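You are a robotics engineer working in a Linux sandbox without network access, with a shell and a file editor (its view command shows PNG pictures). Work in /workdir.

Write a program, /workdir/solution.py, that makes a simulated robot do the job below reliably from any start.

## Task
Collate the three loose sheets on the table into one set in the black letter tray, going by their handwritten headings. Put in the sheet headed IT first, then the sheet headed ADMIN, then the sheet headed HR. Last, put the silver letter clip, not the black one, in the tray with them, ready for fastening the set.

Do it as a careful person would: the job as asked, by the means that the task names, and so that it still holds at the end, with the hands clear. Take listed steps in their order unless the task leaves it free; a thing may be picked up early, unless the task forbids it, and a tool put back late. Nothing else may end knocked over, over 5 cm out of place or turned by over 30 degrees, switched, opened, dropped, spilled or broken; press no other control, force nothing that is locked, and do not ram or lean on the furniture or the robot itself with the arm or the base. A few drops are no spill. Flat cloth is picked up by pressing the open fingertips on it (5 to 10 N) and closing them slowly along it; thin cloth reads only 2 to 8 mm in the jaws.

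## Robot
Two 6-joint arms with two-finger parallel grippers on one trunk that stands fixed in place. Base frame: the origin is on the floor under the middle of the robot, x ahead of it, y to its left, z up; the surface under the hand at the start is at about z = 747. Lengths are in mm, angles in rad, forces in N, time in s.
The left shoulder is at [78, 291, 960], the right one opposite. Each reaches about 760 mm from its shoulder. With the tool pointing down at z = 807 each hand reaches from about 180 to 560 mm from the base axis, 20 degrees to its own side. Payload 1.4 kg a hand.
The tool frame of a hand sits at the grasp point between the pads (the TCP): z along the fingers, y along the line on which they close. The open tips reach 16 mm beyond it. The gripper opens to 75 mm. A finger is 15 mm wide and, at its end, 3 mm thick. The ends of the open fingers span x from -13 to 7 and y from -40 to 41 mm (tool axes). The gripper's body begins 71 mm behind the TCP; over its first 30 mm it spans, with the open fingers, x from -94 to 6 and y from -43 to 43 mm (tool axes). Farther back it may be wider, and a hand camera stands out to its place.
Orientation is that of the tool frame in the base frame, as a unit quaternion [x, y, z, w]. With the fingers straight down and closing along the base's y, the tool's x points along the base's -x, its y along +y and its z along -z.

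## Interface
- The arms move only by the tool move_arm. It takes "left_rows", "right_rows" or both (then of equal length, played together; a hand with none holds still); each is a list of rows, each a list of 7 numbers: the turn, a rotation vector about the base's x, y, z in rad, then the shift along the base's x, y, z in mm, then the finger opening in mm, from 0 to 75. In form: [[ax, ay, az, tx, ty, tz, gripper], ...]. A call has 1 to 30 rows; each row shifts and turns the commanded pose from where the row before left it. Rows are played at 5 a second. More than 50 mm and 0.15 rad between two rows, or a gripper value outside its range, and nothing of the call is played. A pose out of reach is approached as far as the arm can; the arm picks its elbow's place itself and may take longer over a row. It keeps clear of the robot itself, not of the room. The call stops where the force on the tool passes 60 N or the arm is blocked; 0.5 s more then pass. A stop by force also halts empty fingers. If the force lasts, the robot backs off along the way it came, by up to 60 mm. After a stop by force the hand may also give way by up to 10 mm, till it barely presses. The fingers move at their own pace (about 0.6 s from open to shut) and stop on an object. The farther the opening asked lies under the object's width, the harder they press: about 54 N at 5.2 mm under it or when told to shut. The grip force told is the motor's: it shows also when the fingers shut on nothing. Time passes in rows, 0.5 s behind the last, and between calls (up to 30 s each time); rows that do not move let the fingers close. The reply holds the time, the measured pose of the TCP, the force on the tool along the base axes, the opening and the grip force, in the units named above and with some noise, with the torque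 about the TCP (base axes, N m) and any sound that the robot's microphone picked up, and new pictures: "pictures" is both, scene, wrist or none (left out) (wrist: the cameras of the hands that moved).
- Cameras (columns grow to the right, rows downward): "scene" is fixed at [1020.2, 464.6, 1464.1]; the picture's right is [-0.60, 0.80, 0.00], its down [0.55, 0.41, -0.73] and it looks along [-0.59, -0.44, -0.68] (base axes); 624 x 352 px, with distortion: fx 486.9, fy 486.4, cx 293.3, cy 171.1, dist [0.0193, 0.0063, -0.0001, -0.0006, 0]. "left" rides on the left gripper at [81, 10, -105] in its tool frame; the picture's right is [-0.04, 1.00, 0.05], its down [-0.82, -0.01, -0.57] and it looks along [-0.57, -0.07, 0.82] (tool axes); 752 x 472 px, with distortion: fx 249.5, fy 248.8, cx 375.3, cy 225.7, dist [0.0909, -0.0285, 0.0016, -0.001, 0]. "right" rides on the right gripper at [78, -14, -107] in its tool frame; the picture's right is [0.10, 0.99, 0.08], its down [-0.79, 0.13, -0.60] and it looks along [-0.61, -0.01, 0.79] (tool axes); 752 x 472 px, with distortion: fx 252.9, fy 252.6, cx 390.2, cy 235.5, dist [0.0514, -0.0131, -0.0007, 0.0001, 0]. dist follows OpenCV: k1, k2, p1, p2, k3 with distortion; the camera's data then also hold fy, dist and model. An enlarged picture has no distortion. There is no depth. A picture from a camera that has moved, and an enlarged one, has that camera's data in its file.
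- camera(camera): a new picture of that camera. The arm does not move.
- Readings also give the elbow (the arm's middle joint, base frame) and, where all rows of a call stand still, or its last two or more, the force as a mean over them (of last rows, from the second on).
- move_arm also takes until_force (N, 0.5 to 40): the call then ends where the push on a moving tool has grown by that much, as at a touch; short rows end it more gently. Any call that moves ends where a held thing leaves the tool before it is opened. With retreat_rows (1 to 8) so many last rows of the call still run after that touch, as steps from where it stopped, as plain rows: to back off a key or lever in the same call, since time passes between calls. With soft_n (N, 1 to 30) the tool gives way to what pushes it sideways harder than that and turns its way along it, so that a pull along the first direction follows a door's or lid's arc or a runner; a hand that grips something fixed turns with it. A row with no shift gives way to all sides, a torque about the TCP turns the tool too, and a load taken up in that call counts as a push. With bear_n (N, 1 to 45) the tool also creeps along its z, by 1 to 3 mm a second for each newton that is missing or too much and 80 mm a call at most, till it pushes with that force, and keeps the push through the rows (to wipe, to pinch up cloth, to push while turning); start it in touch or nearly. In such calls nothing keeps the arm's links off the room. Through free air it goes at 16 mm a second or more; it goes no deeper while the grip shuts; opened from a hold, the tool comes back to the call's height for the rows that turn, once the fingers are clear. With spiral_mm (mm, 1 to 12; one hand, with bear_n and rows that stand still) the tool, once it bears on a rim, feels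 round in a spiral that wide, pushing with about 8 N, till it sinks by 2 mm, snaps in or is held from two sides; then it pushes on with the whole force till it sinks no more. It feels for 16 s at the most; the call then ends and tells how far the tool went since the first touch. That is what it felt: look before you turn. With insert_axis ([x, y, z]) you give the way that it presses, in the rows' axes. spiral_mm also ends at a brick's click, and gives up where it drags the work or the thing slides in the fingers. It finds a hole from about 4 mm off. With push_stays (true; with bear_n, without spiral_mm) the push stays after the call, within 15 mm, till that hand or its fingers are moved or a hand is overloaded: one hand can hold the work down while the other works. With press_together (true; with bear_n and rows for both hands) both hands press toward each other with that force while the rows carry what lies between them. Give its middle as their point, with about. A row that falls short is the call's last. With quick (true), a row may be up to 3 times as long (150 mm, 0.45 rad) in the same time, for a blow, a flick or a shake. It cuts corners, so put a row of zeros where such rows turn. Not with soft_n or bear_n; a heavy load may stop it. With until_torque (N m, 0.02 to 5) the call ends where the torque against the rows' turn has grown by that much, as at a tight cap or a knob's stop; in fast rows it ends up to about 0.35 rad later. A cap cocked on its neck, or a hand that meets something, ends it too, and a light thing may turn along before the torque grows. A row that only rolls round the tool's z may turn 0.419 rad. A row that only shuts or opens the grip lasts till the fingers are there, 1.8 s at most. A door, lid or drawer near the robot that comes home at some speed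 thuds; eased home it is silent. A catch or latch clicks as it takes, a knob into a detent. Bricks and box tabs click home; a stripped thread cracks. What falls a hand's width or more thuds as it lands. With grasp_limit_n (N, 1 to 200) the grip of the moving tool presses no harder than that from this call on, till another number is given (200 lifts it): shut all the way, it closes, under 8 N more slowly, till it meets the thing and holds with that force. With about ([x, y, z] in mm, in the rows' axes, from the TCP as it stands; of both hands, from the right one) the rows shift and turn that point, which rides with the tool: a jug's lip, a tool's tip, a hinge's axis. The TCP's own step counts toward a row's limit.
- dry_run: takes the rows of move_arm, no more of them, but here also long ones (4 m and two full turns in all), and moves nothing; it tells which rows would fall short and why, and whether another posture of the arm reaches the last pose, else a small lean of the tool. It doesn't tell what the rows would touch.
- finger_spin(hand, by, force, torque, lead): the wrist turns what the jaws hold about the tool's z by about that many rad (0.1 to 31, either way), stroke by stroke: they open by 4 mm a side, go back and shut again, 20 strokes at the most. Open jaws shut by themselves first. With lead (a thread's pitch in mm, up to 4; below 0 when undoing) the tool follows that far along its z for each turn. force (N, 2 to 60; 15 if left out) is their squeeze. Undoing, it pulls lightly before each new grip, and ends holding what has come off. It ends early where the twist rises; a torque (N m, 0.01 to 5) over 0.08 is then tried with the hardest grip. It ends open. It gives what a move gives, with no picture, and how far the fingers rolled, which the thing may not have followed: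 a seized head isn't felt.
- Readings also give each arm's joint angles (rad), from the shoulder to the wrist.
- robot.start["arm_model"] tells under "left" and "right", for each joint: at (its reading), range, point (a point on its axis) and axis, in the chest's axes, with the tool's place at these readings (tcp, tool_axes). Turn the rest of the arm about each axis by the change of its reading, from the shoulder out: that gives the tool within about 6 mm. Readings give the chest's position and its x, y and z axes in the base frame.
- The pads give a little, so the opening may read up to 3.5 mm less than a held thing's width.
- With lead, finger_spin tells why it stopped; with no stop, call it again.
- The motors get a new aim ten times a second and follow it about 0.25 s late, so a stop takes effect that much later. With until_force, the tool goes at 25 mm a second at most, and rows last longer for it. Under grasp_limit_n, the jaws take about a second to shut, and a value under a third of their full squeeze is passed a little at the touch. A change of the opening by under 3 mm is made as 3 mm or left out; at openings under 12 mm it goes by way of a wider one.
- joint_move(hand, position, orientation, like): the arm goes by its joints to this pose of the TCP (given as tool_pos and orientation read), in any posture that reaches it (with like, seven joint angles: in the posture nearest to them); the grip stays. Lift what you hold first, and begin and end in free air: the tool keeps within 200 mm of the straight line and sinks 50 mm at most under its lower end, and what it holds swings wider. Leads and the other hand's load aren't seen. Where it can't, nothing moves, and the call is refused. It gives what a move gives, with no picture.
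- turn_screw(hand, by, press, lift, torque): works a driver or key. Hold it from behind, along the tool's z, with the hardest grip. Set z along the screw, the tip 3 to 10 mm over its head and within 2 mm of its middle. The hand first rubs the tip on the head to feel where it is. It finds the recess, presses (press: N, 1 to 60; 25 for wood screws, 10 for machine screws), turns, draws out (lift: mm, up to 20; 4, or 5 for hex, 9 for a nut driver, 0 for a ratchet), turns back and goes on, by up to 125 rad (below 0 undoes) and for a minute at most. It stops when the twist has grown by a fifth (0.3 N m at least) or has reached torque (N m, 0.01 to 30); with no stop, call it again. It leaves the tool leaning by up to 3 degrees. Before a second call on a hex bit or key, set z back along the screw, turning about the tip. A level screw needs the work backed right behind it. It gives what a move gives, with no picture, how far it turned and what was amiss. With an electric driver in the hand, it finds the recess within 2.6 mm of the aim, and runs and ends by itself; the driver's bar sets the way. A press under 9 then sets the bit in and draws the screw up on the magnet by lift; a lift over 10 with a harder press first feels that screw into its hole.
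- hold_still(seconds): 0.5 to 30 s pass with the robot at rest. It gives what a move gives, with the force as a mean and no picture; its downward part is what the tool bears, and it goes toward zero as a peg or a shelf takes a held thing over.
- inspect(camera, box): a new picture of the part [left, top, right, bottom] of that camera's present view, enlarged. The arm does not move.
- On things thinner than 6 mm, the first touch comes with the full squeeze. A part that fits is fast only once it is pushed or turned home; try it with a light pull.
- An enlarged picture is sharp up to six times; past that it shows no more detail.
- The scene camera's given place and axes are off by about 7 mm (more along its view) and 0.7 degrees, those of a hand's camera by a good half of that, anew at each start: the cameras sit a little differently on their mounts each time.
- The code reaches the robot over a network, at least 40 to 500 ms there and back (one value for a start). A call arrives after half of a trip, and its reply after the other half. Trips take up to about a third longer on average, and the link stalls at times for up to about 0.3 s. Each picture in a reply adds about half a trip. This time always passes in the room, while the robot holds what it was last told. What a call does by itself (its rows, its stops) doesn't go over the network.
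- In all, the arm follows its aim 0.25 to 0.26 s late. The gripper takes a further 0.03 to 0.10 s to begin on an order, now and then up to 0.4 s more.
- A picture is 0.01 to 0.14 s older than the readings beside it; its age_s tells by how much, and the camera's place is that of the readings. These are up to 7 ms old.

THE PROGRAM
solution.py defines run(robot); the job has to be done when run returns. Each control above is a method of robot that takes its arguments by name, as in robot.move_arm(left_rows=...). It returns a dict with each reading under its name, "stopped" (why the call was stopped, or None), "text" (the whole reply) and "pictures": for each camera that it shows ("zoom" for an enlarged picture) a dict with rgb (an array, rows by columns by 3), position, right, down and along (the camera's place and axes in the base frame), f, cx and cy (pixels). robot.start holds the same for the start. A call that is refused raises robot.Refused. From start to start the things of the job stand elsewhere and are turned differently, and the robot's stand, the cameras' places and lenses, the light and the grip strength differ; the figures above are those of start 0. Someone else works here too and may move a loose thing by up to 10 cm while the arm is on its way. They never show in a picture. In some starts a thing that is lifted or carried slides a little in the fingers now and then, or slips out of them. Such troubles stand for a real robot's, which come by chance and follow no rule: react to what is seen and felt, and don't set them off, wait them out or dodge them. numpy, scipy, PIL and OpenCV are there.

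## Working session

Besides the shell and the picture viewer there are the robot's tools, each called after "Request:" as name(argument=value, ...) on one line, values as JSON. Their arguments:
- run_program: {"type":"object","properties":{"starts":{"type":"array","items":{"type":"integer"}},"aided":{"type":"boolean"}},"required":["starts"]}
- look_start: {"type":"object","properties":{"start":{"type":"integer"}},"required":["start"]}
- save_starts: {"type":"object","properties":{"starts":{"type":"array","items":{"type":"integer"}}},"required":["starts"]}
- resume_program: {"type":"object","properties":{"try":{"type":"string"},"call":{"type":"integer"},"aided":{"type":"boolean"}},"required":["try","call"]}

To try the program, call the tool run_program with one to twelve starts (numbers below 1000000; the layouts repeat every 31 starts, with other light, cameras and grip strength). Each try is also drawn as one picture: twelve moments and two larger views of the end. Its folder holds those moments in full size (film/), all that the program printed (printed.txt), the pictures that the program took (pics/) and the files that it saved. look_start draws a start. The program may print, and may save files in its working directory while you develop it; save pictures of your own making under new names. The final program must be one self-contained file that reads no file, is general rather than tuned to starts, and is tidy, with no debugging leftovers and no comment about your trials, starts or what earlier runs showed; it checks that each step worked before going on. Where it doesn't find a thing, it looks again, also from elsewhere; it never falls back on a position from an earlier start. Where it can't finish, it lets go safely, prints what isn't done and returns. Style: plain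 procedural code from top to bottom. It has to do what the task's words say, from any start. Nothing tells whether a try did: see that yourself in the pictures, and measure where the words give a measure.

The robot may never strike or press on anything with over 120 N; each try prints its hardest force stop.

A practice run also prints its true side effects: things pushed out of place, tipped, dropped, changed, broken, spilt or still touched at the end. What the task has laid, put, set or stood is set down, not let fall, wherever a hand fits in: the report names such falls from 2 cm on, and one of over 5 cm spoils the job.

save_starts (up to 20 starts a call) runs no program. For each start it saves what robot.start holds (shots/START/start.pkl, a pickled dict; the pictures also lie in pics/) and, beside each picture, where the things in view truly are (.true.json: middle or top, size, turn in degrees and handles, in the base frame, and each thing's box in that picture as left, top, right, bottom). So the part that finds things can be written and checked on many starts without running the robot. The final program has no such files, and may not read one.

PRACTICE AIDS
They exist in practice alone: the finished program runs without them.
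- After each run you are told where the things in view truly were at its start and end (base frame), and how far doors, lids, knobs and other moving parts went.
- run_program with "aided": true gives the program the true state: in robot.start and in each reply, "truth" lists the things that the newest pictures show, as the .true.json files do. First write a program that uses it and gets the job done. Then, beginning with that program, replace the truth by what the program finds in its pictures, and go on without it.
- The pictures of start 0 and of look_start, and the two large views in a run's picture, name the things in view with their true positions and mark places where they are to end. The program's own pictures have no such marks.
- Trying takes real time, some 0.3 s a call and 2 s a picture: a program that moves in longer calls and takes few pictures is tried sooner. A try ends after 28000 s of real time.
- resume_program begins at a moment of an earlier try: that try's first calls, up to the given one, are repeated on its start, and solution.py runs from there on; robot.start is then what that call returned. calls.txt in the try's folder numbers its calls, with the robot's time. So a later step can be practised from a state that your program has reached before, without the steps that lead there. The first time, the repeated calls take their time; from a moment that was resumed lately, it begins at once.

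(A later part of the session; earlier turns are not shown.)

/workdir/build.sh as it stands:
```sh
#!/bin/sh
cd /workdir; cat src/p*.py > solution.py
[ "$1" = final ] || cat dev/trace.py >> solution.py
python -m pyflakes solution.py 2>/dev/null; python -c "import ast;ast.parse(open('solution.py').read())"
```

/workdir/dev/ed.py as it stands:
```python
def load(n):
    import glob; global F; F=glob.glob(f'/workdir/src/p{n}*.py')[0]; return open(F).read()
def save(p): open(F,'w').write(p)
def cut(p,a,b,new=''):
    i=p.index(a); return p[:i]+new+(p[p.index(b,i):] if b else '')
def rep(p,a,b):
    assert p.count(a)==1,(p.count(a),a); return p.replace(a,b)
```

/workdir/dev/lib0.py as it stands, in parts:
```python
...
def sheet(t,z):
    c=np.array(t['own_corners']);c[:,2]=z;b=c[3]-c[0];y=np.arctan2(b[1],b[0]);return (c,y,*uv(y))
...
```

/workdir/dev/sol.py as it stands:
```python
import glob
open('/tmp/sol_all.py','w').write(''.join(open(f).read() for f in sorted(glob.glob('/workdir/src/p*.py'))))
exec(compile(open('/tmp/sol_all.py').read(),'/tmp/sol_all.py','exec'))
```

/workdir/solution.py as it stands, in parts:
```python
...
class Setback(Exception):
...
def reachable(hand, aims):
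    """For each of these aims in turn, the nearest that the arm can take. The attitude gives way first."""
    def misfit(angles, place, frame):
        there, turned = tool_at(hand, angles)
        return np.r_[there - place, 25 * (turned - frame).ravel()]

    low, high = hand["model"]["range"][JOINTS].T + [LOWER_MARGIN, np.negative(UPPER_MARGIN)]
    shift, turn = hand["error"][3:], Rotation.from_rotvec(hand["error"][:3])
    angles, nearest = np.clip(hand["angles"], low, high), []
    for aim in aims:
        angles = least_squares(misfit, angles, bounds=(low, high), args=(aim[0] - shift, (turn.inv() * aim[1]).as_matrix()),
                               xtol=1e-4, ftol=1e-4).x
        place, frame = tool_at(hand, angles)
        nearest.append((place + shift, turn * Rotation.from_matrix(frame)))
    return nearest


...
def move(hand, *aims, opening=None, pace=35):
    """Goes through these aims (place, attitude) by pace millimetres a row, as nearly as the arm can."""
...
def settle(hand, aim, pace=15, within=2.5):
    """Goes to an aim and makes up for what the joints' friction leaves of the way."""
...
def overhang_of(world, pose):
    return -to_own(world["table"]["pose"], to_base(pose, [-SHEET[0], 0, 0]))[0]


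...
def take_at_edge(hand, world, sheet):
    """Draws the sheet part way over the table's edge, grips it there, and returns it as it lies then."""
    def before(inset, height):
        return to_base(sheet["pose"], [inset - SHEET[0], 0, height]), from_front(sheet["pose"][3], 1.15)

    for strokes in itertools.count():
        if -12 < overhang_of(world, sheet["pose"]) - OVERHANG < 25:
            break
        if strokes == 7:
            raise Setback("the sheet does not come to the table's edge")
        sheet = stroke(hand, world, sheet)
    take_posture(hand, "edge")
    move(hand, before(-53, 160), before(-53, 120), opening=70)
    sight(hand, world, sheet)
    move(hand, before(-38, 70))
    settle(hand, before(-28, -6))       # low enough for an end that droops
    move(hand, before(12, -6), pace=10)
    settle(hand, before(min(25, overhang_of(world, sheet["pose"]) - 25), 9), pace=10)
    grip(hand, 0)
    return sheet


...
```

Request:
run_program(starts=[1007,66,28,19], aided=true)

```text
start 1007: the program ran to its end; ended at 515 s after 296 calls; force stops 0; side effects: none; picture: runs/041_start1007/film.png
truly, at the start (base frame, mm): document middle [287.0, 274.0, 741.0], its own corners [[105.0, 281.0, 742.0], [219.0, 105.0, 742.0], [468.0, 267.0, 745.0], [354.0, 443.0, 746.0]], 100% lying open; tray top [509.0, 122.0, 744.0], turned -41.0 degrees; document middle [728.0, -41.0, 741.0], its own corners [[582.0, -148.0, 742.0], [781.0, -215.0, 740.0], [875.0, 67.0, 741.0], [676.0, 133.0, 746.0]], 100% lying open; document middle [780.0, 9.0, 740.0], its own corners [[620.0, -77.0, 740.0], [808.0, -171.0, 742.0], [940.0, 95.0, 743.0], [753.0, 188.0, 744.0]], 100% lying open; letter clip middle [554.0, 477.0, 748.0], turned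 35.0 degrees; letter tray middle [509.0, 122.0, 774.0], turned -41.0 degrees; silver clip jaw middle [558.0, 471.0, 753.0], turned to -0.0 degrees (shut 0.0, open 30.0)
truly, at the end (base frame, mm): document middle [520.0, 108.0, 744.0], its own corners [[342.0, 71.0, 745.0], [496.0, -72.0, 747.0], [698.0, 145.0, 744.0], [545.0, 288.0, 747.0]], 100% lying open; tray top [504.0, 118.0, 744.0], turned -43.0 degrees; document middle [513.0, 127.0, 745.0], its own corners [[334.0, 93.0, 746.0], [485.0, -52.0, 746.0], [691.0, 162.0, 745.0], [540.0, 307.0, 748.0]], 100% lying open; document middle [514.0, 119.0, 746.0], its own corners [[335.0, 89.0, 747.0], [482.0, -60.0, 748.0], [694.0, 148.0, 747.0], [546.0, 298.0, 750.0]], 100% lying open; letter clip middle [459.0, 98.0, 753.0], turned -11.0 degrees; silver clip jaw middle [458.0, 91.0, 758.0], turned to -0.0 degrees (shut 0.0, open 30.0); letter tray middle [504.0, 118.0, 774.0], turned -43.0 degrees
truly, parts that move: silver clip jaw turns from 0 (shut) to 30 (open) degrees: -0 at the start, -0 to -0 on the way, -0 at the end; punch lever turns from 0 (shut) to 30 (open) degrees: -0 at the start, -0 to -0 on the way, -0 at the end

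start 66: the program ran to its end; ended at 513 s after 299 calls; force stops 0; side effects: none; picture: runs/041_start66/film.png
truly, at the start (base frame, mm): document middle [268.0, 273.0, 761.0], its own corners [[87.0, 287.0, 762.0], [194.0, 107.0, 762.0], [450.0, 259.0, 760.0], [342.0, 439.0, 766.0]], 100% lying open; tray top [485.0, 110.0, 764.0], turned -43.0 degrees; document middle [694.0, -61.0, 761.0], its own corners [[543.0, -162.0, 762.0], [739.0, -237.0, 760.0], [845.0, 40.0, 761.0], [649.0, 115.0, 764.0]], 100% lying open; document middle [751.0, -17.0, 760.0], its own corners [[586.0, -95.0, 760.0], [769.0, -198.0, 762.0], [915.0, 61.0, 763.0], [732.0, 164.0, 764.0]], 100% lying open; letter clip middle [571.0, 375.0, 768.0], turned -116.0 degrees; letter tray middle [485.0, 110.0, 791.0], turned -43.0 degrees; silver clip jaw middle [565.0, 378.0, 773.0], turned to -0.0 degrees (shut 0.0, open 30.0)
truly, at the end (base frame, mm): document middle [484.0, 125.0, 764.0], its own corners [[306.0, 89.0, 765.0], [459.0, -55.0, 764.0], [663.0, 160.0, 764.0], [510.0, 303.0, 778.0]], 100% lying open; tray top [485.0, 110.0, 764.0], turned -43.0 degrees; document middle [484.0, 102.0, 765.0], its own corners [[305.0, 70.0, 765.0], [455.0, -77.0, 764.0], [663.0, 135.0, 764.0], [514.0, 282.0, 769.0]], 100% lying open; document middle [485.0, 113.0, 765.0], its own corners [[308.0, 72.0, 766.0], [465.0, -68.0, 767.0], [662.0, 154.0, 768.0], [506.0, 293.0, 773.0]], 100% lying open; letter clip middle [463.0, 80.0, 773.0], turned 177.0 degrees; letter tray middle [485.0, 110.0, 791.0], turned -43.0 degrees; silver clip jaw middle [463.0, 87.0, 778.0], turned to -0.0 degrees (shut 0.0, open 30.0)
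truly, parts that move: silver clip jaw turns from 0 (shut) to 30 (open) degrees: -0 at the start, -0 to -0 on the way, -0 at the end; punch lever turns from 0 (shut) to 30 (open) degrees: -0 at the start, -0 to -0 on the way, -0 at the end; clear key slides from 0 (shut) to 2 (open) mm: -0 at the start, -0 to -0 on the way, -0 at the end; one key slides from 0 (shut) to 2 (open) mm: -0 at the start, -0 to -0 on the way, -0 at the end; zero key slides from 0 (shut) to 2 (open) mm: -0 at the start, -0 to -0 on the way, -0 at the end

start 28: the program ran to its end; ended at 517 s after 328 calls; force stops 0; side effects: none; picture: runs/041_start28/film.png
truly, at the start (base frame, mm): document middle [267.0, 287.0, 746.0], its own corners [[85.0, 300.0, 747.0], [194.0, 121.0, 748.0], [448.0, 274.0, 746.0], [340.0, 453.0, 752.0]], 100% lying open; tray top [485.0, 125.0, 750.0], turned -43.0 degrees; document middle [697.0, -35.0, 746.0], its own corners [[540.0, -127.0, 747.0], [731.0, -213.0, 746.0], [853.0, 58.0, 746.0], [662.0, 143.0, 750.0]], 100% lying open; document middle [751.0, -1.0, 746.0], its own corners [[587.0, -79.0, 746.0], [770.0, -181.0, 748.0], [914.0, 78.0, 749.0], [731.0, 180.0, 749.0]], 100% lying open; letter clip middle [549.0, 477.0, 753.0], turned 76.0 degrees; letter tray middle [485.0, 125.0, 778.0], turned -43.0 degrees; silver clip jaw middle [556.0, 476.0, 758.0], turned to -0.0 degrees (shut 0.0, open 30.0)
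truly, at the end (base frame, mm): document middle [470.0, 123.0, 750.0], its own corners [[291.0, 90.0, 751.0], [441.0, -56.0, 750.0], [649.0, 156.0, 750.0], [499.0, 303.0, 753.0]], 100% lying open; tray top [485.0, 124.0, 750.0], turned -43.0 degrees; document middle [490.0, 123.0, 750.0], its own corners [[312.0, 86.0, 752.0], [465.0, -58.0, 750.0], [668.0, 159.0, 750.0], [515.0, 303.0, 752.0]], 100% lying open; document middle [493.0, 128.0, 751.0], its own corners [[315.0, 90.0, 752.0], [469.0, -52.0, 752.0], [670.0, 166.0, 753.0], [516.0, 308.0, 755.0]], 100% lying open; letter clip middle [450.0, 107.0, 758.0], turned 32.0 degrees; letter tray middle [485.0, 124.0, 778.0], turned -43.0 degrees; silver clip jaw middle [453.0, 101.0, 763.0], turned to -0.0 degrees (shut 0.0, open 30.0)
truly, parts that move: silver clip jaw turns from 0 (shut) to 30 (open) degrees: -0 at the start, -0 to -0 on the way, -0 at the end; punch lever turns from 0 (shut) to 30 (open) degrees: -0 at the start, -0 to -0 on the way, -0 at the end; clear key slides from 0 (shut) to 2 (open) mm: -0 at the start, -0 to -0 on the way, -0 at the end; one key slides from 0 (shut) to 2 (open) mm: -0 at the start, -0 to -0 on the way, -0 at the end; zero key slides from 0 (shut) to 2 (open) mm: -0 at the start, -0 to -0 on the way, -0 at the end

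start 19: the program ran to its end; ended at 456 s after 296 calls; force stops 0; side effects: none; picture: runs/041_start19/film.png
truly, at the start (base frame, mm): document middle [328.0, 214.0, 752.0], its own corners [[150.0, 250.0, 753.0], [235.0, 58.0, 754.0], [506.0, 178.0, 756.0], [421.0, 370.0, 758.0]], 100% lying open; tray top [524.0, 28.0, 756.0], turned -50.0 degrees; document middle [710.0, -160.0, 753.0], its own corners [[546.0, -237.0, 753.0], [728.0, -341.0, 752.0], [875.0, -82.0, 752.0], [693.0, 18.0, 767.0]], 100% lying open; document middle [774.0, -128.0, 752.0], its own corners [[602.0, -187.0, 752.0], [772.0, -309.0, 754.0], [946.0, -68.0, 755.0], [775.0, 54.0, 755.0]], 100% lying open; letter clip middle [637.0, 373.0, 759.0], turned 162.0 degrees; letter tray middle [524.0, 28.0, 786.0], turned -50.0 degrees
truly, at the end (base frame, mm): document middle [516.0, 30.0, 756.0], its own corners [[334.0, 18.0, 758.0], [467.0, -145.0, 756.0], [697.0, 42.0, 756.0], [565.0, 204.0, 761.0]], 100% lying open; tray top [526.0, 21.0, 756.0], turned -49.0 degrees; document middle [508.0, 7.0, 757.0], its own corners [[327.0, -16.0, 761.0], [469.0, -171.0, 756.0], [688.0, 29.0, 756.0], [547.0, 183.0, 764.0]], 100% lying open; document middle [522.0, 20.0, 757.0], its own corners [[341.0, 2.0, 760.0], [479.0, -157.0, 759.0], [703.0, 39.0, 759.0], [565.0, 196.0, 767.0]], 100% lying open; letter clip middle [488.0, 18.0, 765.0], turned 130.0 degrees
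truly, parts that move: silver clip jaw turns from 0 (shut) to 30 (open) degrees: -0 at the start, -0 to -0 on the way, -0 at the end; punch lever turns from 0 (shut) to 30 (open) degrees: -0 at the start, -0 to -0 on the way, -0 at the end; clear key slides from 0 (shut) to 2 (open) mm: -0 at the start, -0 to -0 on the way, -0 at the end; one key slides from 0 (shut) to 2 (open) mm: -0 at the start, -0 to -0 on the way, -0 at the end; zero key slides from 0 (shut) to 2 (open) mm: -0 at the start, -0 to -0 on the way, -0 at the end
```

```bash
cd /workdir && for s in 1007 66 28 19; do echo == $s; grep -E "Setback|In the tray|clips|draw_clip_nearer done|take_clip done|put_tray_back done" runs/041_start$s/log.txt | cut -c1-130; done
```

```text
== 1007
## clips find_clip v11 clip(563,471,752 216.4) fit0.45 shine0.90 hand [233,-60,253]
In the tray: the sheet headed IT.
## put_tray_back done
In the tray: the sheet headed ADMIN.
In the tray: the sheet headed HR.
## clips find_clip v66 clip(546,470,752 122.7) fit0.49 shine0.50 hand [31,222,250]
## clips clip_near v67 clip(552,481,752 125.4) fit0.63 shine0.71 hand [-9,14,131]
## clips clip_near v68 clip(551,485,752 121.2) fit0.56 shine0.66 hand [-13,3,72]
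## clips clip_near v69 clip(550,481,752 131.8) fit0.51 shine0.82 hand [-4,-3,39]
## 266 take_clip done cpu 76
## clips find_clip v73 clip(443,103,752 123.7) fit0.53 shine0.55 hand [274,-68,254]
In the tray: the silver clip.
== 66
## clips find_clip v11 clip(584,360,760 -24.5) fit0.43 shine1.23 hand [-229,-74,243]
In the tray: the sheet headed IT.
In the tray: the sheet headed ADMIN.
In the tray: the sheet headed HR.
## clips find_clip v63 clip(573,371,760 -26.3) fit0.71 shine1.12 hand [-172,-100,231]
## clips clip_near v64 clip(573,376,760 -24.7) fit0.72 shine0.51 hand [-14,-8,122]
## clips clip_near v65 clip(566,380,760 -23.8) fit0.73 shine0.43 hand [-2,-4,66]
## clips clip_near v66 clip(564,381,760 -24.2) fit0.70 shine0.44 hand [-4,-2,39]
## 245 take_clip done cpu 81
Setback: the left arm was stopped: stopped in row 5 (left hand): the held thing left the tool; the commanded pose is now the measu
## clips find_clip v70 clip(581,346,760 -51.5) fit0.46 shine0.44 hand [-182,-169,257]
## clips clip_near v71 clip(567,370,760 -53.4) fit0.72 shine1.02 hand [18,1,135]
## clips clip_near v72 clip(561,374,760 -53.1) fit0.74 shine0.53 hand [2,0,71]
## clips clip_near v73 clip(560,379,760 -53.6) fit0.65 shine0.40 hand [-3,-1,41]
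## 276 take_clip done cpu 90
## clips find_clip v77 clip(487,40,760 83.4) fit0.45 shine0.53 hand [322,190,249]
In the tray: the silver clip.
== 28
## clips find_clip v11 clip(544,468,749 166.9) fit0.60 shine0.82 hand [186,128,253]
In the tray: the sheet headed IT.
Setback: the sheet is not in the fingers
Setback: the sheet is not in the fingers
In the tray: the sheet headed ADMIN.
In the tray: the sheet headed HR.
## clips find_clip v79 clip(540,470,749 164.7) fit0.61 shine0.67 hand [174,139,259]
## clips clip_near v80 clip(543,479,749 165.8) fit0.63 shine0.61 hand [-7,10,123]
## clips clip_near v81 clip(543,480,749 164.5) fit0.66 shine0.45 hand [-9,2,76]
## clips clip_near v82 clip(544,480,749 169.6) fit0.62 shine0.57 hand [-5,1,39]
## 301 take_clip done cpu 110
## clips find_clip v86 clip(450,100,749 127.7) fit0.62 shine0.78 hand [294,-87,256]
In the tray: the silver clip.
== 19
## clips find_clip v15 clip(635,372,753 -107.9) fit0.63 shine0.36 hand [99,-223,236]
In the tray: the sheet headed IT.
In the tray: the sheet headed ADMIN.
In the tray: the sheet headed HR.
## clips find_clip v64 clip(630,373,753 -104.2) fit0.49 shine0.57 hand [69,-291,256]
## clips clip_near v65 clip(642,362,753 -106.4) fit0.60 shine0.66 hand [-22,-6,128]
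## clips clip_near v66 clip(640,360,753 -113.3) fit0.62 shine0.54 hand [-15,11,65]
## 248 draw_clip_nearer done cpu 74
## clips find_clip v70 clip(494,330,753 -108.9) fit0.58 shine0.42 hand [1,-169,257]
## clips clip_near v71 clip(502,323,753 -104.0) fit0.59 shine0.66 hand [-14,-8,131]
## clips clip_near v72 clip(501,323,753 -108.2) fit0.64 shine0.58 hand [-8,1,77]
## clips clip_near v73 clip(501,323,753 -108.6) fit0.63 shine0.39 hand [-8,1,39]
## 269 take_clip done cpu 89
## clips find_clip v77 clip(490,14,753 -141.1) fit0.59 shine0.33 hand [-112,-382,260]
In the tray: the silver clip.
```

```bash
cd /workdir && grep -n -B14 -A3 "Setback" runs/041_start28/log.txt | cut -c1-260
```

```text
105-## 113 stroke:over r v32 v33 (1.8 -0.9 -2.9|0 9 5) 92/39 40/60 56/73 51/44 sheet(750,-0,749 61.0) sheet(517,-202,749 55.5)
106-## 113 stroke done cpu 51
107-## TRUE stroke [485,125,746] 47 [[-158,119,5],[-163,-91,6],[133,-99,4],[139,110,11]]1.0 [[-366,-163,-32],[-336,-371,-20],[-47,-327,0],[-78,-120,4]]1.0 [[-75,-215,0],[-24,-417,1],[264,-346,3],[214,-143,3]]1.0 ([549.0, 477.0, 753.0], 166.0)
108-   115 file_sheet/take_at_edge/move r [30,0,-168] -> [ 404.9 -379.   867.3] F [-2,1,1] w 70.1  
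109-## 117 take_at_edge r v34 v35 (1.3 0.1 -2.1|13 5 6) 92/16 40/0 56/34 54/41 sheet(518,-199,749 55.5)
110-   118 file_sheet/take_at_edge/move r [-5,21,-55] -> [ 398.9 -361.2  815.3] F [1,-2,2] w 70.1  
111-   119 file_sheet/take_at_edge/settle/move r [7,11,-79] -> [ 405.2 -347.7  733.9] F [-3,2,4] w 70.1  
112-   120 file_sheet/take_at_edge/settle/nudge r [0,-2,2] -> [ 405.3 -348.1  734.3] F [-1,1,1] w 70.1  
113-   121 file_sheet/take_at_edge/settle/nudge r [0,-1,1] -> [ 405.5 -349.   735.1] F [-2,2,1] w 70.1  
114-   122 file_sheet/take_at_edge/move r [23,32,1] -> [ 426.4 -317.7  732.1] F [2,-3,-3] w 70.1  
115-   123 file_sheet/take_at_edge/settle/move r [9,11,19] -> [ 435.2 -307.5  750.2] F [3,-4,-5] w 70.1  
116-   124 file_sheet/take_at_edge/grip r [0,0,0] -> [ 432.9 -306.1  749.6] F [0,-1,-2] w 0.0  
117-## 124 take_at_edge done cpu 52
118-## TRUE take_at_edge [485,125,746] 47 [[-158,119,5],[-163,-91,6],[133,-99,4],[139,110,11]]1.0 [[-366,-163,-32],[-336,-371,-20],[-47,-327,0],[-78,-120,4]]1.0 [[-75,-215,0],[-24,-417,1],[264,-346,3],[214,-143,3]]1.0 ([549.0, 477.0, 753.0], 166.0)
119:Setback: the sheet is not in the fingers
120-   126 let_go/stand_aside/go_to_lookout/move l [0,0,-4] -> [ 331.6  382.5 1024.5] F [4,1,3] w 0.0  
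121-   127 let_go/nudge r [-31,-45,25] -> [ 402.4 -349.5  773.6] F [1,3,-4] w 0.0  
122-   128 let_go/stand_aside/go_to_lookout/rise/move r [0,0,150] -> [ 403.1 -352.1  923.6] F [-2,3,-2] w 0.0  
--
129-## heading v41 0.55 0.90 0.65
130-   137 file_sheet/stand_aside/go_to_lookout/move l [1,0,1] -> [ 331.5  383.  1024.5] F [2,0,0] w 0.0  
131-   138 file_sheet/rehearse/move r [-19,369,-113] -> [348.4  -7.5 918.5] F [3,0,1] w 0.0  
132-## 140 rehearse r v42 v43 (1.7 1.1 -1.3|2 -12 4) 93/80 40/23 56/7 52/24
133-   141 file_sheet/take_at_edge/move r [42,-366,-56] -> [ 391.  -374.   860.1] F [-2,3,3] w 69.8  
134-## 143 take_at_edge r v44 v45 (1.7 0.1 -2.2|7 -5 5) 92/17 40/23 55/39 42/53 sheet(510,-211,749 55.9)
135-   144 file_sheet/take_at_edge/move r [8,14,-47] -> [ 399.3 -361.   813.6] F [-3,3,3] w 69.8  
136-   145 file_sheet/take_at_edge/settle/move r [5,10,-76] -> [ 402.4 -349.7  735.8] F [-2,2,3] w 69.8  
137-   146 file_sheet/take_at_edge/settle/nudge r [1,-1,1] -> [ 403.9 -351.2  735.6] F [-2,2,2] w 69.8  
138-   147 file_sheet/take_at_edge/move r [23,33,2] -> [ 424.7 -316.9  734. ] F [1,-3,-3] w 69.8  
139-   148 file_sheet/take_at_edge/settle/move r [9,9,18] -> [ 434.9 -307.8  753.8] F [2,-2,-3] w 69.8  
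140-   149 file_sheet/take_at_edge/grip r [0,0,0] -> [ 434.2 -307.7  754.1] F [2,-2,-3] w 0.0  
141-## 149 take_at_edge done cpu 62
142-## TRUE take_at_edge [485,125,746] 47 [[-158,119,5],[-163,-91,6],[133,-99,4],[139,110,11]]1.0 [[-366,-163,-32],[-336,-371,-20],[-47,-327,0],[-78,-120,4]]1.0 [[-75,-215,0],[-24,-417,1],[264,-346,3],[214,-143,3]]1.0 ([549.0, 477.0, 753.0], 166.0)
143:Setback: the sheet is not in the fingers
144-   151 let_go/stand_aside/go_to_lookout/move l [1,0,1] -> [ 331.6  383.1 1025.1] F [-2,0,-2] w 0.0  
145-   152 let_go/nudge r [-31,-46,24] -> [ 403.  -349.5  774. ] F [1,0,-3] w 0.0  
146-   153 let_go/stand_aside/go_to_lookout/rise/move r [0,0,151] -> [ 403.5 -350.3  924.6] F [0,2,-1] w 0.0  
```

```bash
cd /workdir && grep -n -B6 -A14 "Setback" runs/041_start66/log.txt | cut -c1-260; sed -n 270,287p runs/040_start1007/calls.txt | cut -c1-150
```

```text
231-   243 add_clip/take_clip/touch_down/nudge l [0,0,10] -> [561.6 388.5 780.6] F [1,0,2] w 75.0  
232-   244 add_clip/take_clip/touch_down/press/nudge l [0,0,0] -> [561.6 388.5 780.5] F [-1,0,1] w 75.0  
233-   245 add_clip/take_clip/grip l [0,0,0] -> [560.9 387.  780.3] F [4,0,2] w 49.1  
234-## 245 take_clip done cpu 81
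235-## TRUE take_clip [485,110,760] 47 [[-137,117,5],[-138,-94,4],[158,-96,4],[158,113,18]]1.0 [[-152,104,5],[-157,-106,4],[140,-113,4],[146,96,9]]1.0 [[-149,104,6],[-144,-107,7],[153,-99,8],[148,109,13]]1.0 ([571.0, 375.0, 768.0], -25.0)
236-   247 add_clip/rise/move l [0,0,106] -> [559.8 386.4 877.8] F [6,1,1] w 1.3 stopped in row 5 (left hand): the held thing left the tool; the commanded pose is now the measured one 
237:Setback: the left arm was stopped: stopped in row 5 (left hand): the held thing left the tool; the commanded pose is now the measured one
238-   248 let_go/nudge l [0,0,-21] -> [557.4 386.1 851.6] F [6,1,1] w 0.0  
239-   249 let_go/grip l [0,0,0] -> [557.3 386.1 851.5] F [2,0,0] w 25.1  
240-   250 let_go/nudge l [-13,7,58] -> [545.  391.9 905.7] F [-1,-1,-1] w 25.1  
241-   251 let_go/stand_aside/go_to_lookout/rise/move l [0,0,28] -> [546.7 393.1 946. ] F [-5,0,-1] w 25.1  
242-   252 let_go/stand_aside/go_to_lookout/move l [-212,-13,77] -> [ 336.   379.8 1017.2] F [5,1,3] w 0.0  
243-   253 let_go/stand_aside/go_to_lookout/move r [0,1,-2] -> [ 367.4 -373.2 1031.1] F [2,-1,1] w 0.0  
244-   254 add_clip/stand_aside/go_to_lookout/move r [-1,1,-1] -> [ 367.  -372.2 1029.7] F [3,0,1] w 0.0  
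245-   255 add_clip/find_clip/go_to_lookout/move l [-2,0,6] -> [ 333.3  379.3 1023.7] F [2,0,2] w 0.0  
246-## 257 find_clip l v67 v68 (-4.7 -0.7 -1.6|-3 4 6) 99/60 96/0
247-## clips find_clip v70 clip(581,346,760 -51.5) fit0.46 shine0.44 hand [-182,-169,257]
248-   258 add_clip/take_clip/move l [242,-25,-132] -> [575.7 357.6 900.7] F [2,0,2] w 75.0  
249-## clips clip_near v71 clip(567,370,760 -53.4) fit0.72 shine1.02 hand [18,1,135]
250-   260 add_clip/take_clip/move l [-13,19,-59] -> [561.6 374.2 838.2] F [-14,-2,-1] w 75.0  
251-## clips clip_near v72 clip(561,374,760 -53.1) fit0.74 shine0.53 hand [2,0,71]
270 513.9 s camera
271 520.9 s move_arm
272 521.2 s camera
273 521.7 s camera
274 525.6 s move_arm
275 526.6 s move_arm
276 527.7 s move_arm
277 528.7 s move_arm
278 529.0 s camera
279 529.5 s camera
280 535.5 s move_arm
281 535.8 s camera
282 536.3 s camera
283 543.1 s move_arm
284 543.4 s camera
285 543.9 s camera
286 547.9 s move_arm
287 548.9 s move_arm
```

```bash
cd /workdir; sed -n 154,176p runs/041_start28/log.txt | cut -c1-250; for r in 033 034 039 041; do grep -H "^Setback" runs/${r}_start*/log.txt | cut -c1-110; done; grep -H "^Setback" runs/040_start*/printed.txt | cut -c1-110
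```

```text
   162 file_sheet/stand_aside/go_to_lookout/move l [1,0,0] -> [ 332.3  383.2 1025.5] F [-3,-1,-2] w 0.0  
   163 file_sheet/rehearse/move r [-20,371,-114] -> [352.8  -4.1 918.1] F [-2,-1,2] w 0.0  
## 165 rehearse r v52 v53 (1.7 1.1 -1.2|2 -12 4) 92/78 41/22 56/4 52/25
   166 file_sheet/take_at_edge/move r [43,-358,-55] -> [ 397.3 -363.1  862.6] F [1,-1,2] w 70.1  
## 168 take_at_edge r v54 v55 (1.7 0.0 -2.2|5 -6 5) 92/16 41/17 56/37 52/46 sheet(519,-198,749 55.5)
   169 file_sheet/take_at_edge/move r [11,18,-49] -> [ 408.1 -348.9  813.6] F [-1,-2,2] w 70.1  
   170 file_sheet/take_at_edge/settle/move r [6,12,-76] -> [ 411.8 -334.2  735.8] F [-3,2,2] w 70.1  
   171 file_sheet/take_at_edge/settle/nudge r [2,-2,1] -> [ 414.5 -336.9  736.4] F [-4,4,4] w 70.1  
   172 file_sheet/take_at_edge/move r [22,33,1] -> [ 436.1 -302.7  735.1] F [2,-2,-1] w 70.1  
   173 file_sheet/take_at_edge/settle/move r [8,9,18] -> [ 442.9 -293.2  750.9] F [2,-2,-3] w 70.1  
   174 file_sheet/take_at_edge/grip r [0,0,0] -> [ 442.6 -293.3  750.9] F [3,-3,0] w 1.4  
## 174 take_at_edge done cpu 72
## TRUE take_at_edge [485,125,746] 47 [[-158,119,5],[-163,-91,6],[133,-99,4],[139,110,11]]1.0 [[-369,-164,16],[-338,-372,13],[-46,-327,0],[-78,-120,4]]1.0 [[-75,-215,0],[-24,-417,1],[264,-346,3],[214,-143,3]]1.0 ([549.0, 477.0, 753.0], 166.0)
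   176 file_sheet/move r [83,161,345] -> [ 529.3 -132.7 1090.6] F [-5,0,-5] w 1.4  
   177 file_sheet/move r [0,0,28] -> [ 529.  -133.  1121.3] F [-3,0,-4] w 1.4  
   179 file_sheet/move r [-48,266,-120] -> [ 479.9  136.4 1002.3] F [6,6,-1] w 1.4  
   180 file_sheet/move r [-102,-109,-207] -> [378.5  28.  804.9] F [1,3,4] w 1.4  
   181 file_sheet/settle/move r [22,19,-20] -> [399.7  44.7 785.9] F [-2,-1,2] w 1.4  
   182 file_sheet/settle/nudge r [0,2,-1] -> [401.   46.5 786.3] F [-2,-2,2] w 1.4  
   183 file_sheet/nudge r [0,0,6] -> [398.9  44.8 782.5] F [-1,0,-2] w 19.4  
   184 file_sheet/nudge r [-28,-31,28] -> [371.8  17.2 811. ] F [2,3,-5] w 19.4  
   185 file_sheet/check_filed/go_to_lookout/rise/move r [0,0,115] -> [370.8  13.6 920.7] F [-2,0,-5] w 19.4  
   186 file_sheet/check_filed/go_to_lookout/move r [0,-391,106] -> [ 371.  -372.8 1032.7] F [5,0,3] w 0.0  
runs/033_start138/log.txt:Setback: the clip is no longer where it was seen
runs/033_start150/log.txt:Setback: the sheet is not in the fingers
runs/033_start150/log.txt:Setback: the sheet is not in the fingers
runs/033_start66/log.txt:Setback: the clip is not in the fingers
runs/034_start164/log.txt:Setback: the sheet does not lie in the tray
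runs/034_start164/log.txt:Setback: no sheet headed ADMIN is to be seen
runs/034_start164/log.txt:Setback: no sheet headed ADMIN is to be seen
runs/034_start164/log.txt:Setback: no sheet headed ADMIN is to be seen
runs/034_start165/log.txt:Setback: the clip is no longer where it was seen
runs/039_start337/log.txt:Setback: the clip does not lie in the tray
runs/041_start28/log.txt:Setback: the sheet is not in the fingers
runs/041_start28/log.txt:Setback: the sheet is not in the fingers
runs/041_start66/log.txt:Setback: the left arm was stopped: stopped in row 5 (left hand): the held thing left 
runs/040_start1007/printed.txt:Setback: the clip is no longer where it was seen
runs/040_start1007/printed.txt:Setback: the silver clip is not to be seen
runs/040_start1007/printed.txt:Setback: the silver clip is not to be seen
runs/040_start1007/printed.txt:Setback: the silver clip is not to be seen
runs/040_start1010/printed.txt:Setback: the clip is no longer where it was seen
```

```bash
cd /workdir && ls runs/041_start28/pics | grep png | sed -n 20,50p | tr '\n' ' '; cat dev/sv.py
```

```text
059_scene.png 060_left.png 061_scene.png 063_scene.png 064_right.png 065_zoom.png 067_zoom.png 068_zoom.png 069_zoom.png 073_scene.png 074_right.png 076_scene.png 077_right.png 102_scene.png 103_right.png 104_scene.png 106_scene.png 107_right.png 130_scene.png 131_right.png 132_scene.png 134_scene.png 135_right.png 144_scene.png 151_scene.png 152_right.png 153_zoom.png 154_zoom.png 155_zoom.png 156_zoom.png 160_scene.png import sys;sys.path.insert(0,'/workdir/dev')
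from pv import *
import sol as V
def lv(run,n):
    d=pickle.load(open(f'/workdir/runs/{run}/view{int(n):03d}.pkl','rb'));return V.make_view(d['picture'],d['tcp'],d['error']),d
if __name__=='__main__':
    cols,W=int(sys.argv[1]),int(sys.argv[2]);ims=[];L=[]
    for a in sys.argv[3:]:
        if 'start' in a: run=a;continue
        v,d=lv(run,a.rstrip('n'));im=draw(V,v,[] if a[-1]=='n' or d['tag']=='clip' else d['things']);s=W/max(im.shape[1],im.shape[0]*1.59)
        ims.append(cv2.resize(im,None,fx=s,fy=s,interpolation=cv2.INTER_AREA));L.append(f"{run} v{a} {d['tag']}")
    cv2.imwrite('/workdir/v/a.png',mont(ims,cols,L))
```

```bash
cd /workdir && python - <<'E'
import sys; sys.path.insert(0,'dev')
from ed import *
p=load(5)
if 'inset - 8, -6' not in p:
    p=rep(p,'''    move(hand, before(12, -6), pace=10)
    settle(hand, before(min(25, overhang_of(world, sheet["pose"]) - 25), 9), pace=10)
''','''    depth = overhang_of(world, sheet["pose"]) / 2 - 3
    move(hand, before(depth - 10, -6), pace=10)
    settle(hand, before(depth, 9), pace=10)
''')
    save(p)
p=load(3)
p=rep(p,'''        angles = least_squares(misfit, angles, bounds=(low, high), args=(aim[0] - shift, (turn.inv() * aim[1]).as_matrix()),
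                               xtol=1e-4, ftol=1e-4).x
''','''        as_read = aim[0] - shift, (turn.inv() * aim[1]).as_matrix()
        angles = least_squares(misfit, angles, bounds=(low, high), args=as_read, xtol=1e-4, ftol=1e-4).x
''')
save(p)
E
./build.sh; cat >> solution.py <<'E'
def file_sheet(*a): pass
E
sed -n 252,268p runs/040_start1007/calls.txt; ls runs/040_start1007/pics | grep -E "^27[4-9].*png"; cat runs/040_start1007/pics/278_left.json | head -c 600
```

```text
252 481.5 s move_arm
253 482.5 s move_arm
254 482.8 s camera
255 483.3 s camera
256 489.4 s move_arm
257 489.7 s camera
258 490.2 s camera
259 496.6 s move_arm
260 496.9 s camera
261 497.4 s camera
262 502.2 s move_arm
263 503.3 s move_arm
264 504.3 s move_arm
265 505.4 s move_arm
266 505.6 s camera
267 506.2 s camera
268 513.1 s move_arm
274_left.png
276_left.png
278_left.png
{"position": [491.2, 584.0, 876.1], "right": [0.857, 0.4839, 0.1769], "down": [0.0827, -0.4681, 0.8798], "along": [0.5086, -0.7394, -0.4412], "f": 214.5, "cx": 371.1, "cy": 250.2, "fy": 214.9, "dist": [0.0872, -0.0187, 0.0003, -0.0, 0], "model": "radial", "age_s": 0.115}
```

Request:
resume_program(try="040_start1007", call=256, aided=true)

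```text
start 1007: the program ran to its end; ended at 650 s after 97 calls; force stops 0; side effects: none; picture: runs/042_start1007/film.png
truly, at the start (base frame, mm): document middle [287.0, 274.0, 741.0], its own corners [[105.0, 281.0, 742.0], [219.0, 105.0, 742.0], [468.0, 267.0, 745.0], [354.0, 443.0, 746.0]], 100% lying open; tray top [509.0, 122.0, 744.0], turned -41.0 degrees; document middle [728.0, -41.0, 741.0], its own corners [[582.0, -148.0, 742.0], [781.0, -215.0, 740.0], [875.0, 67.0, 741.0], [676.0, 133.0, 746.0]], 100% lying open; document middle [780.0, 9.0, 740.0], its own corners [[620.0, -77.0, 740.0], [808.0, -171.0, 742.0], [940.0, 95.0, 743.0], [753.0, 188.0, 744.0]], 100% lying open; letter clip middle [554.0, 477.0, 748.0], turned 35.0 degrees; letter tray middle [509.0, 122.0, 774.0], turned -41.0 degrees; silver clip jaw middle [558.0, 471.0, 753.0], turned to -0.0 degrees (shut 0.0, open 30.0)
truly, at the end (base frame, mm): document middle [501.0, 135.0, 745.0], its own corners [[323.0, 97.0, 746.0], [478.0, -45.0, 744.0], [679.0, 174.0, 744.0], [524.0, 315.0, 748.0]], 100% lying open; tray top [506.0, 124.0, 744.0], turned -42.0 degrees; document middle [515.0, 139.0, 745.0], its own corners [[337.0, 101.0, 746.0], [492.0, -41.0, 745.0], [693.0, 177.0, 745.0], [540.0, 313.0, 761.0]], 100% lying open; document middle [515.0, 128.0, 746.0], its own corners [[336.0, 97.0, 747.0], [485.0, -51.0, 747.0], [694.0, 159.0, 747.0], [546.0, 307.0, 752.0]], 100% lying open; letter clip middle [457.0, 120.0, 753.0], turned -26.0 degrees; silver clip jaw middle [454.0, 114.0, 758.0], turned to -0.0 degrees (shut 0.0, open 30.0); letter tray middle [506.0, 124.0, 774.0], turned -42.0 degrees
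truly, parts that move: silver clip jaw turns from 0 (shut) to 30 (open) degrees: -0 at the start, -0 to -0 on the way, -0 at the end; punch lever turns from 0 (shut) to 30 (open) degrees: -0 at the start, -0 to -0 on the way, -0 at the end; ink pad lid turns from 0 (shut) to 180 (open) degrees: -0 at the start, -0 to -0 on the way, -0 at the end
```

```bash
cd /workdir && grep -E "^##|Setback|In the" runs/042_start1007/log.txt | grep -v TRUE | cut -c1-170; ./build.sh final; cp solution.py bak/final_b.py; rm -rf bak/src_b; cp -r src bak/src_b; tail -22 solution.py
```

```text
## 5 world v1(-0.2 -0.3 -0.0|4 -1 1) v2(-0.5 1.3 0.0|-3 -3 -2) v3(2.6 2.9 3.5|-1 4 1) tray(500,123,750 47.5 s1.143)0.77 table(271,-51,750 49.8)0.76
## 5 survey done cpu 9
In the tray: the sheet headed IT.
In the tray: the sheet headed ADMIN.
In the tray: the sheet headed HR.
## 10 find_clip l v4 v5 (-0.6 0.4 0.1|5 -9 -4) 69/72 74/0
## 13 find_clip l v8 v9 (-0.7 1.2 0.2|-5 -2 -2) 70/76 75/24
## 16 find_clip l v12 v13 (-0.6 1.1 -0.6|1 -8 3) 72/51 75/28
## clips find_clip v15 clip(639,478,750 114.1) fit0.48 shine0.62 hand [117,191,220]
## clips clip_near v16 clip(632,476,750 106.5) fit0.67 shine0.54 hand [1,-19,126]
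## clips clip_near v17 clip(633,475,750 107.2) fit0.59 shine0.41 hand [-1,-11,67]
## 42 draw_clip_nearer done cpu 23
## 46 find_clip l v18 v19 (-0.6 0.4 0.5|4 -8 -3) 71/70 76/0
## clips find_clip v21 clip(493,439,750 110.3) fit0.53 shine0.38 hand [0,164,257]
## clips clip_near v22 clip(502,439,750 107.8) fit0.61 shine0.50 hand [-1,7,129]
## clips clip_near v23 clip(501,438,750 107.9) fit0.68 shine0.50 hand [-8,-1,77]
## clips clip_near v24 clip(499,439,750 110.8) fit0.66 shine0.56 hand [-9,-3,40]
## 66 take_clip done cpu 33
## 94 find_clip l v25 v26 (-0.6 0.5 0.2|4 -9 -3) 70/73 75/0
## clips find_clip v28 clip(462,117,750 63.8) fit0.57 shine0.48 hand [180,231,261]
## 94 add_clip done cpu 37
In the tray: the silver clip.
        except (Setback, hands["left"]["robot"].Refused) as setback:
            print("Setback:", setback)
            for hand in hands.values():
                let_go(hand, world)
    return False


def run(robot):
    hands = {side: new_hand(robot, side) for side in ("left", "right")}
    try:
        world = survey(robot, hands)
    except (Setback, robot.Refused) as setback:
        print(f"Nothing is done: {setback}.")
        return
    steps = [(f"the sheet headed {heading}", file_sheet, heading) for heading in HEADINGS]
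    steps.append(("the silver clip", add_clip))
    while steps and attempt(hands, world, *steps[0][1:]):
        print(f"In the tray: {steps.pop(0)[0]}.")
    for hand in hands.values():
        let_go(hand, world)
    if steps:
        print(f"Not done, not in the tray: {', '.join(step[0] for step in steps)}.")
```

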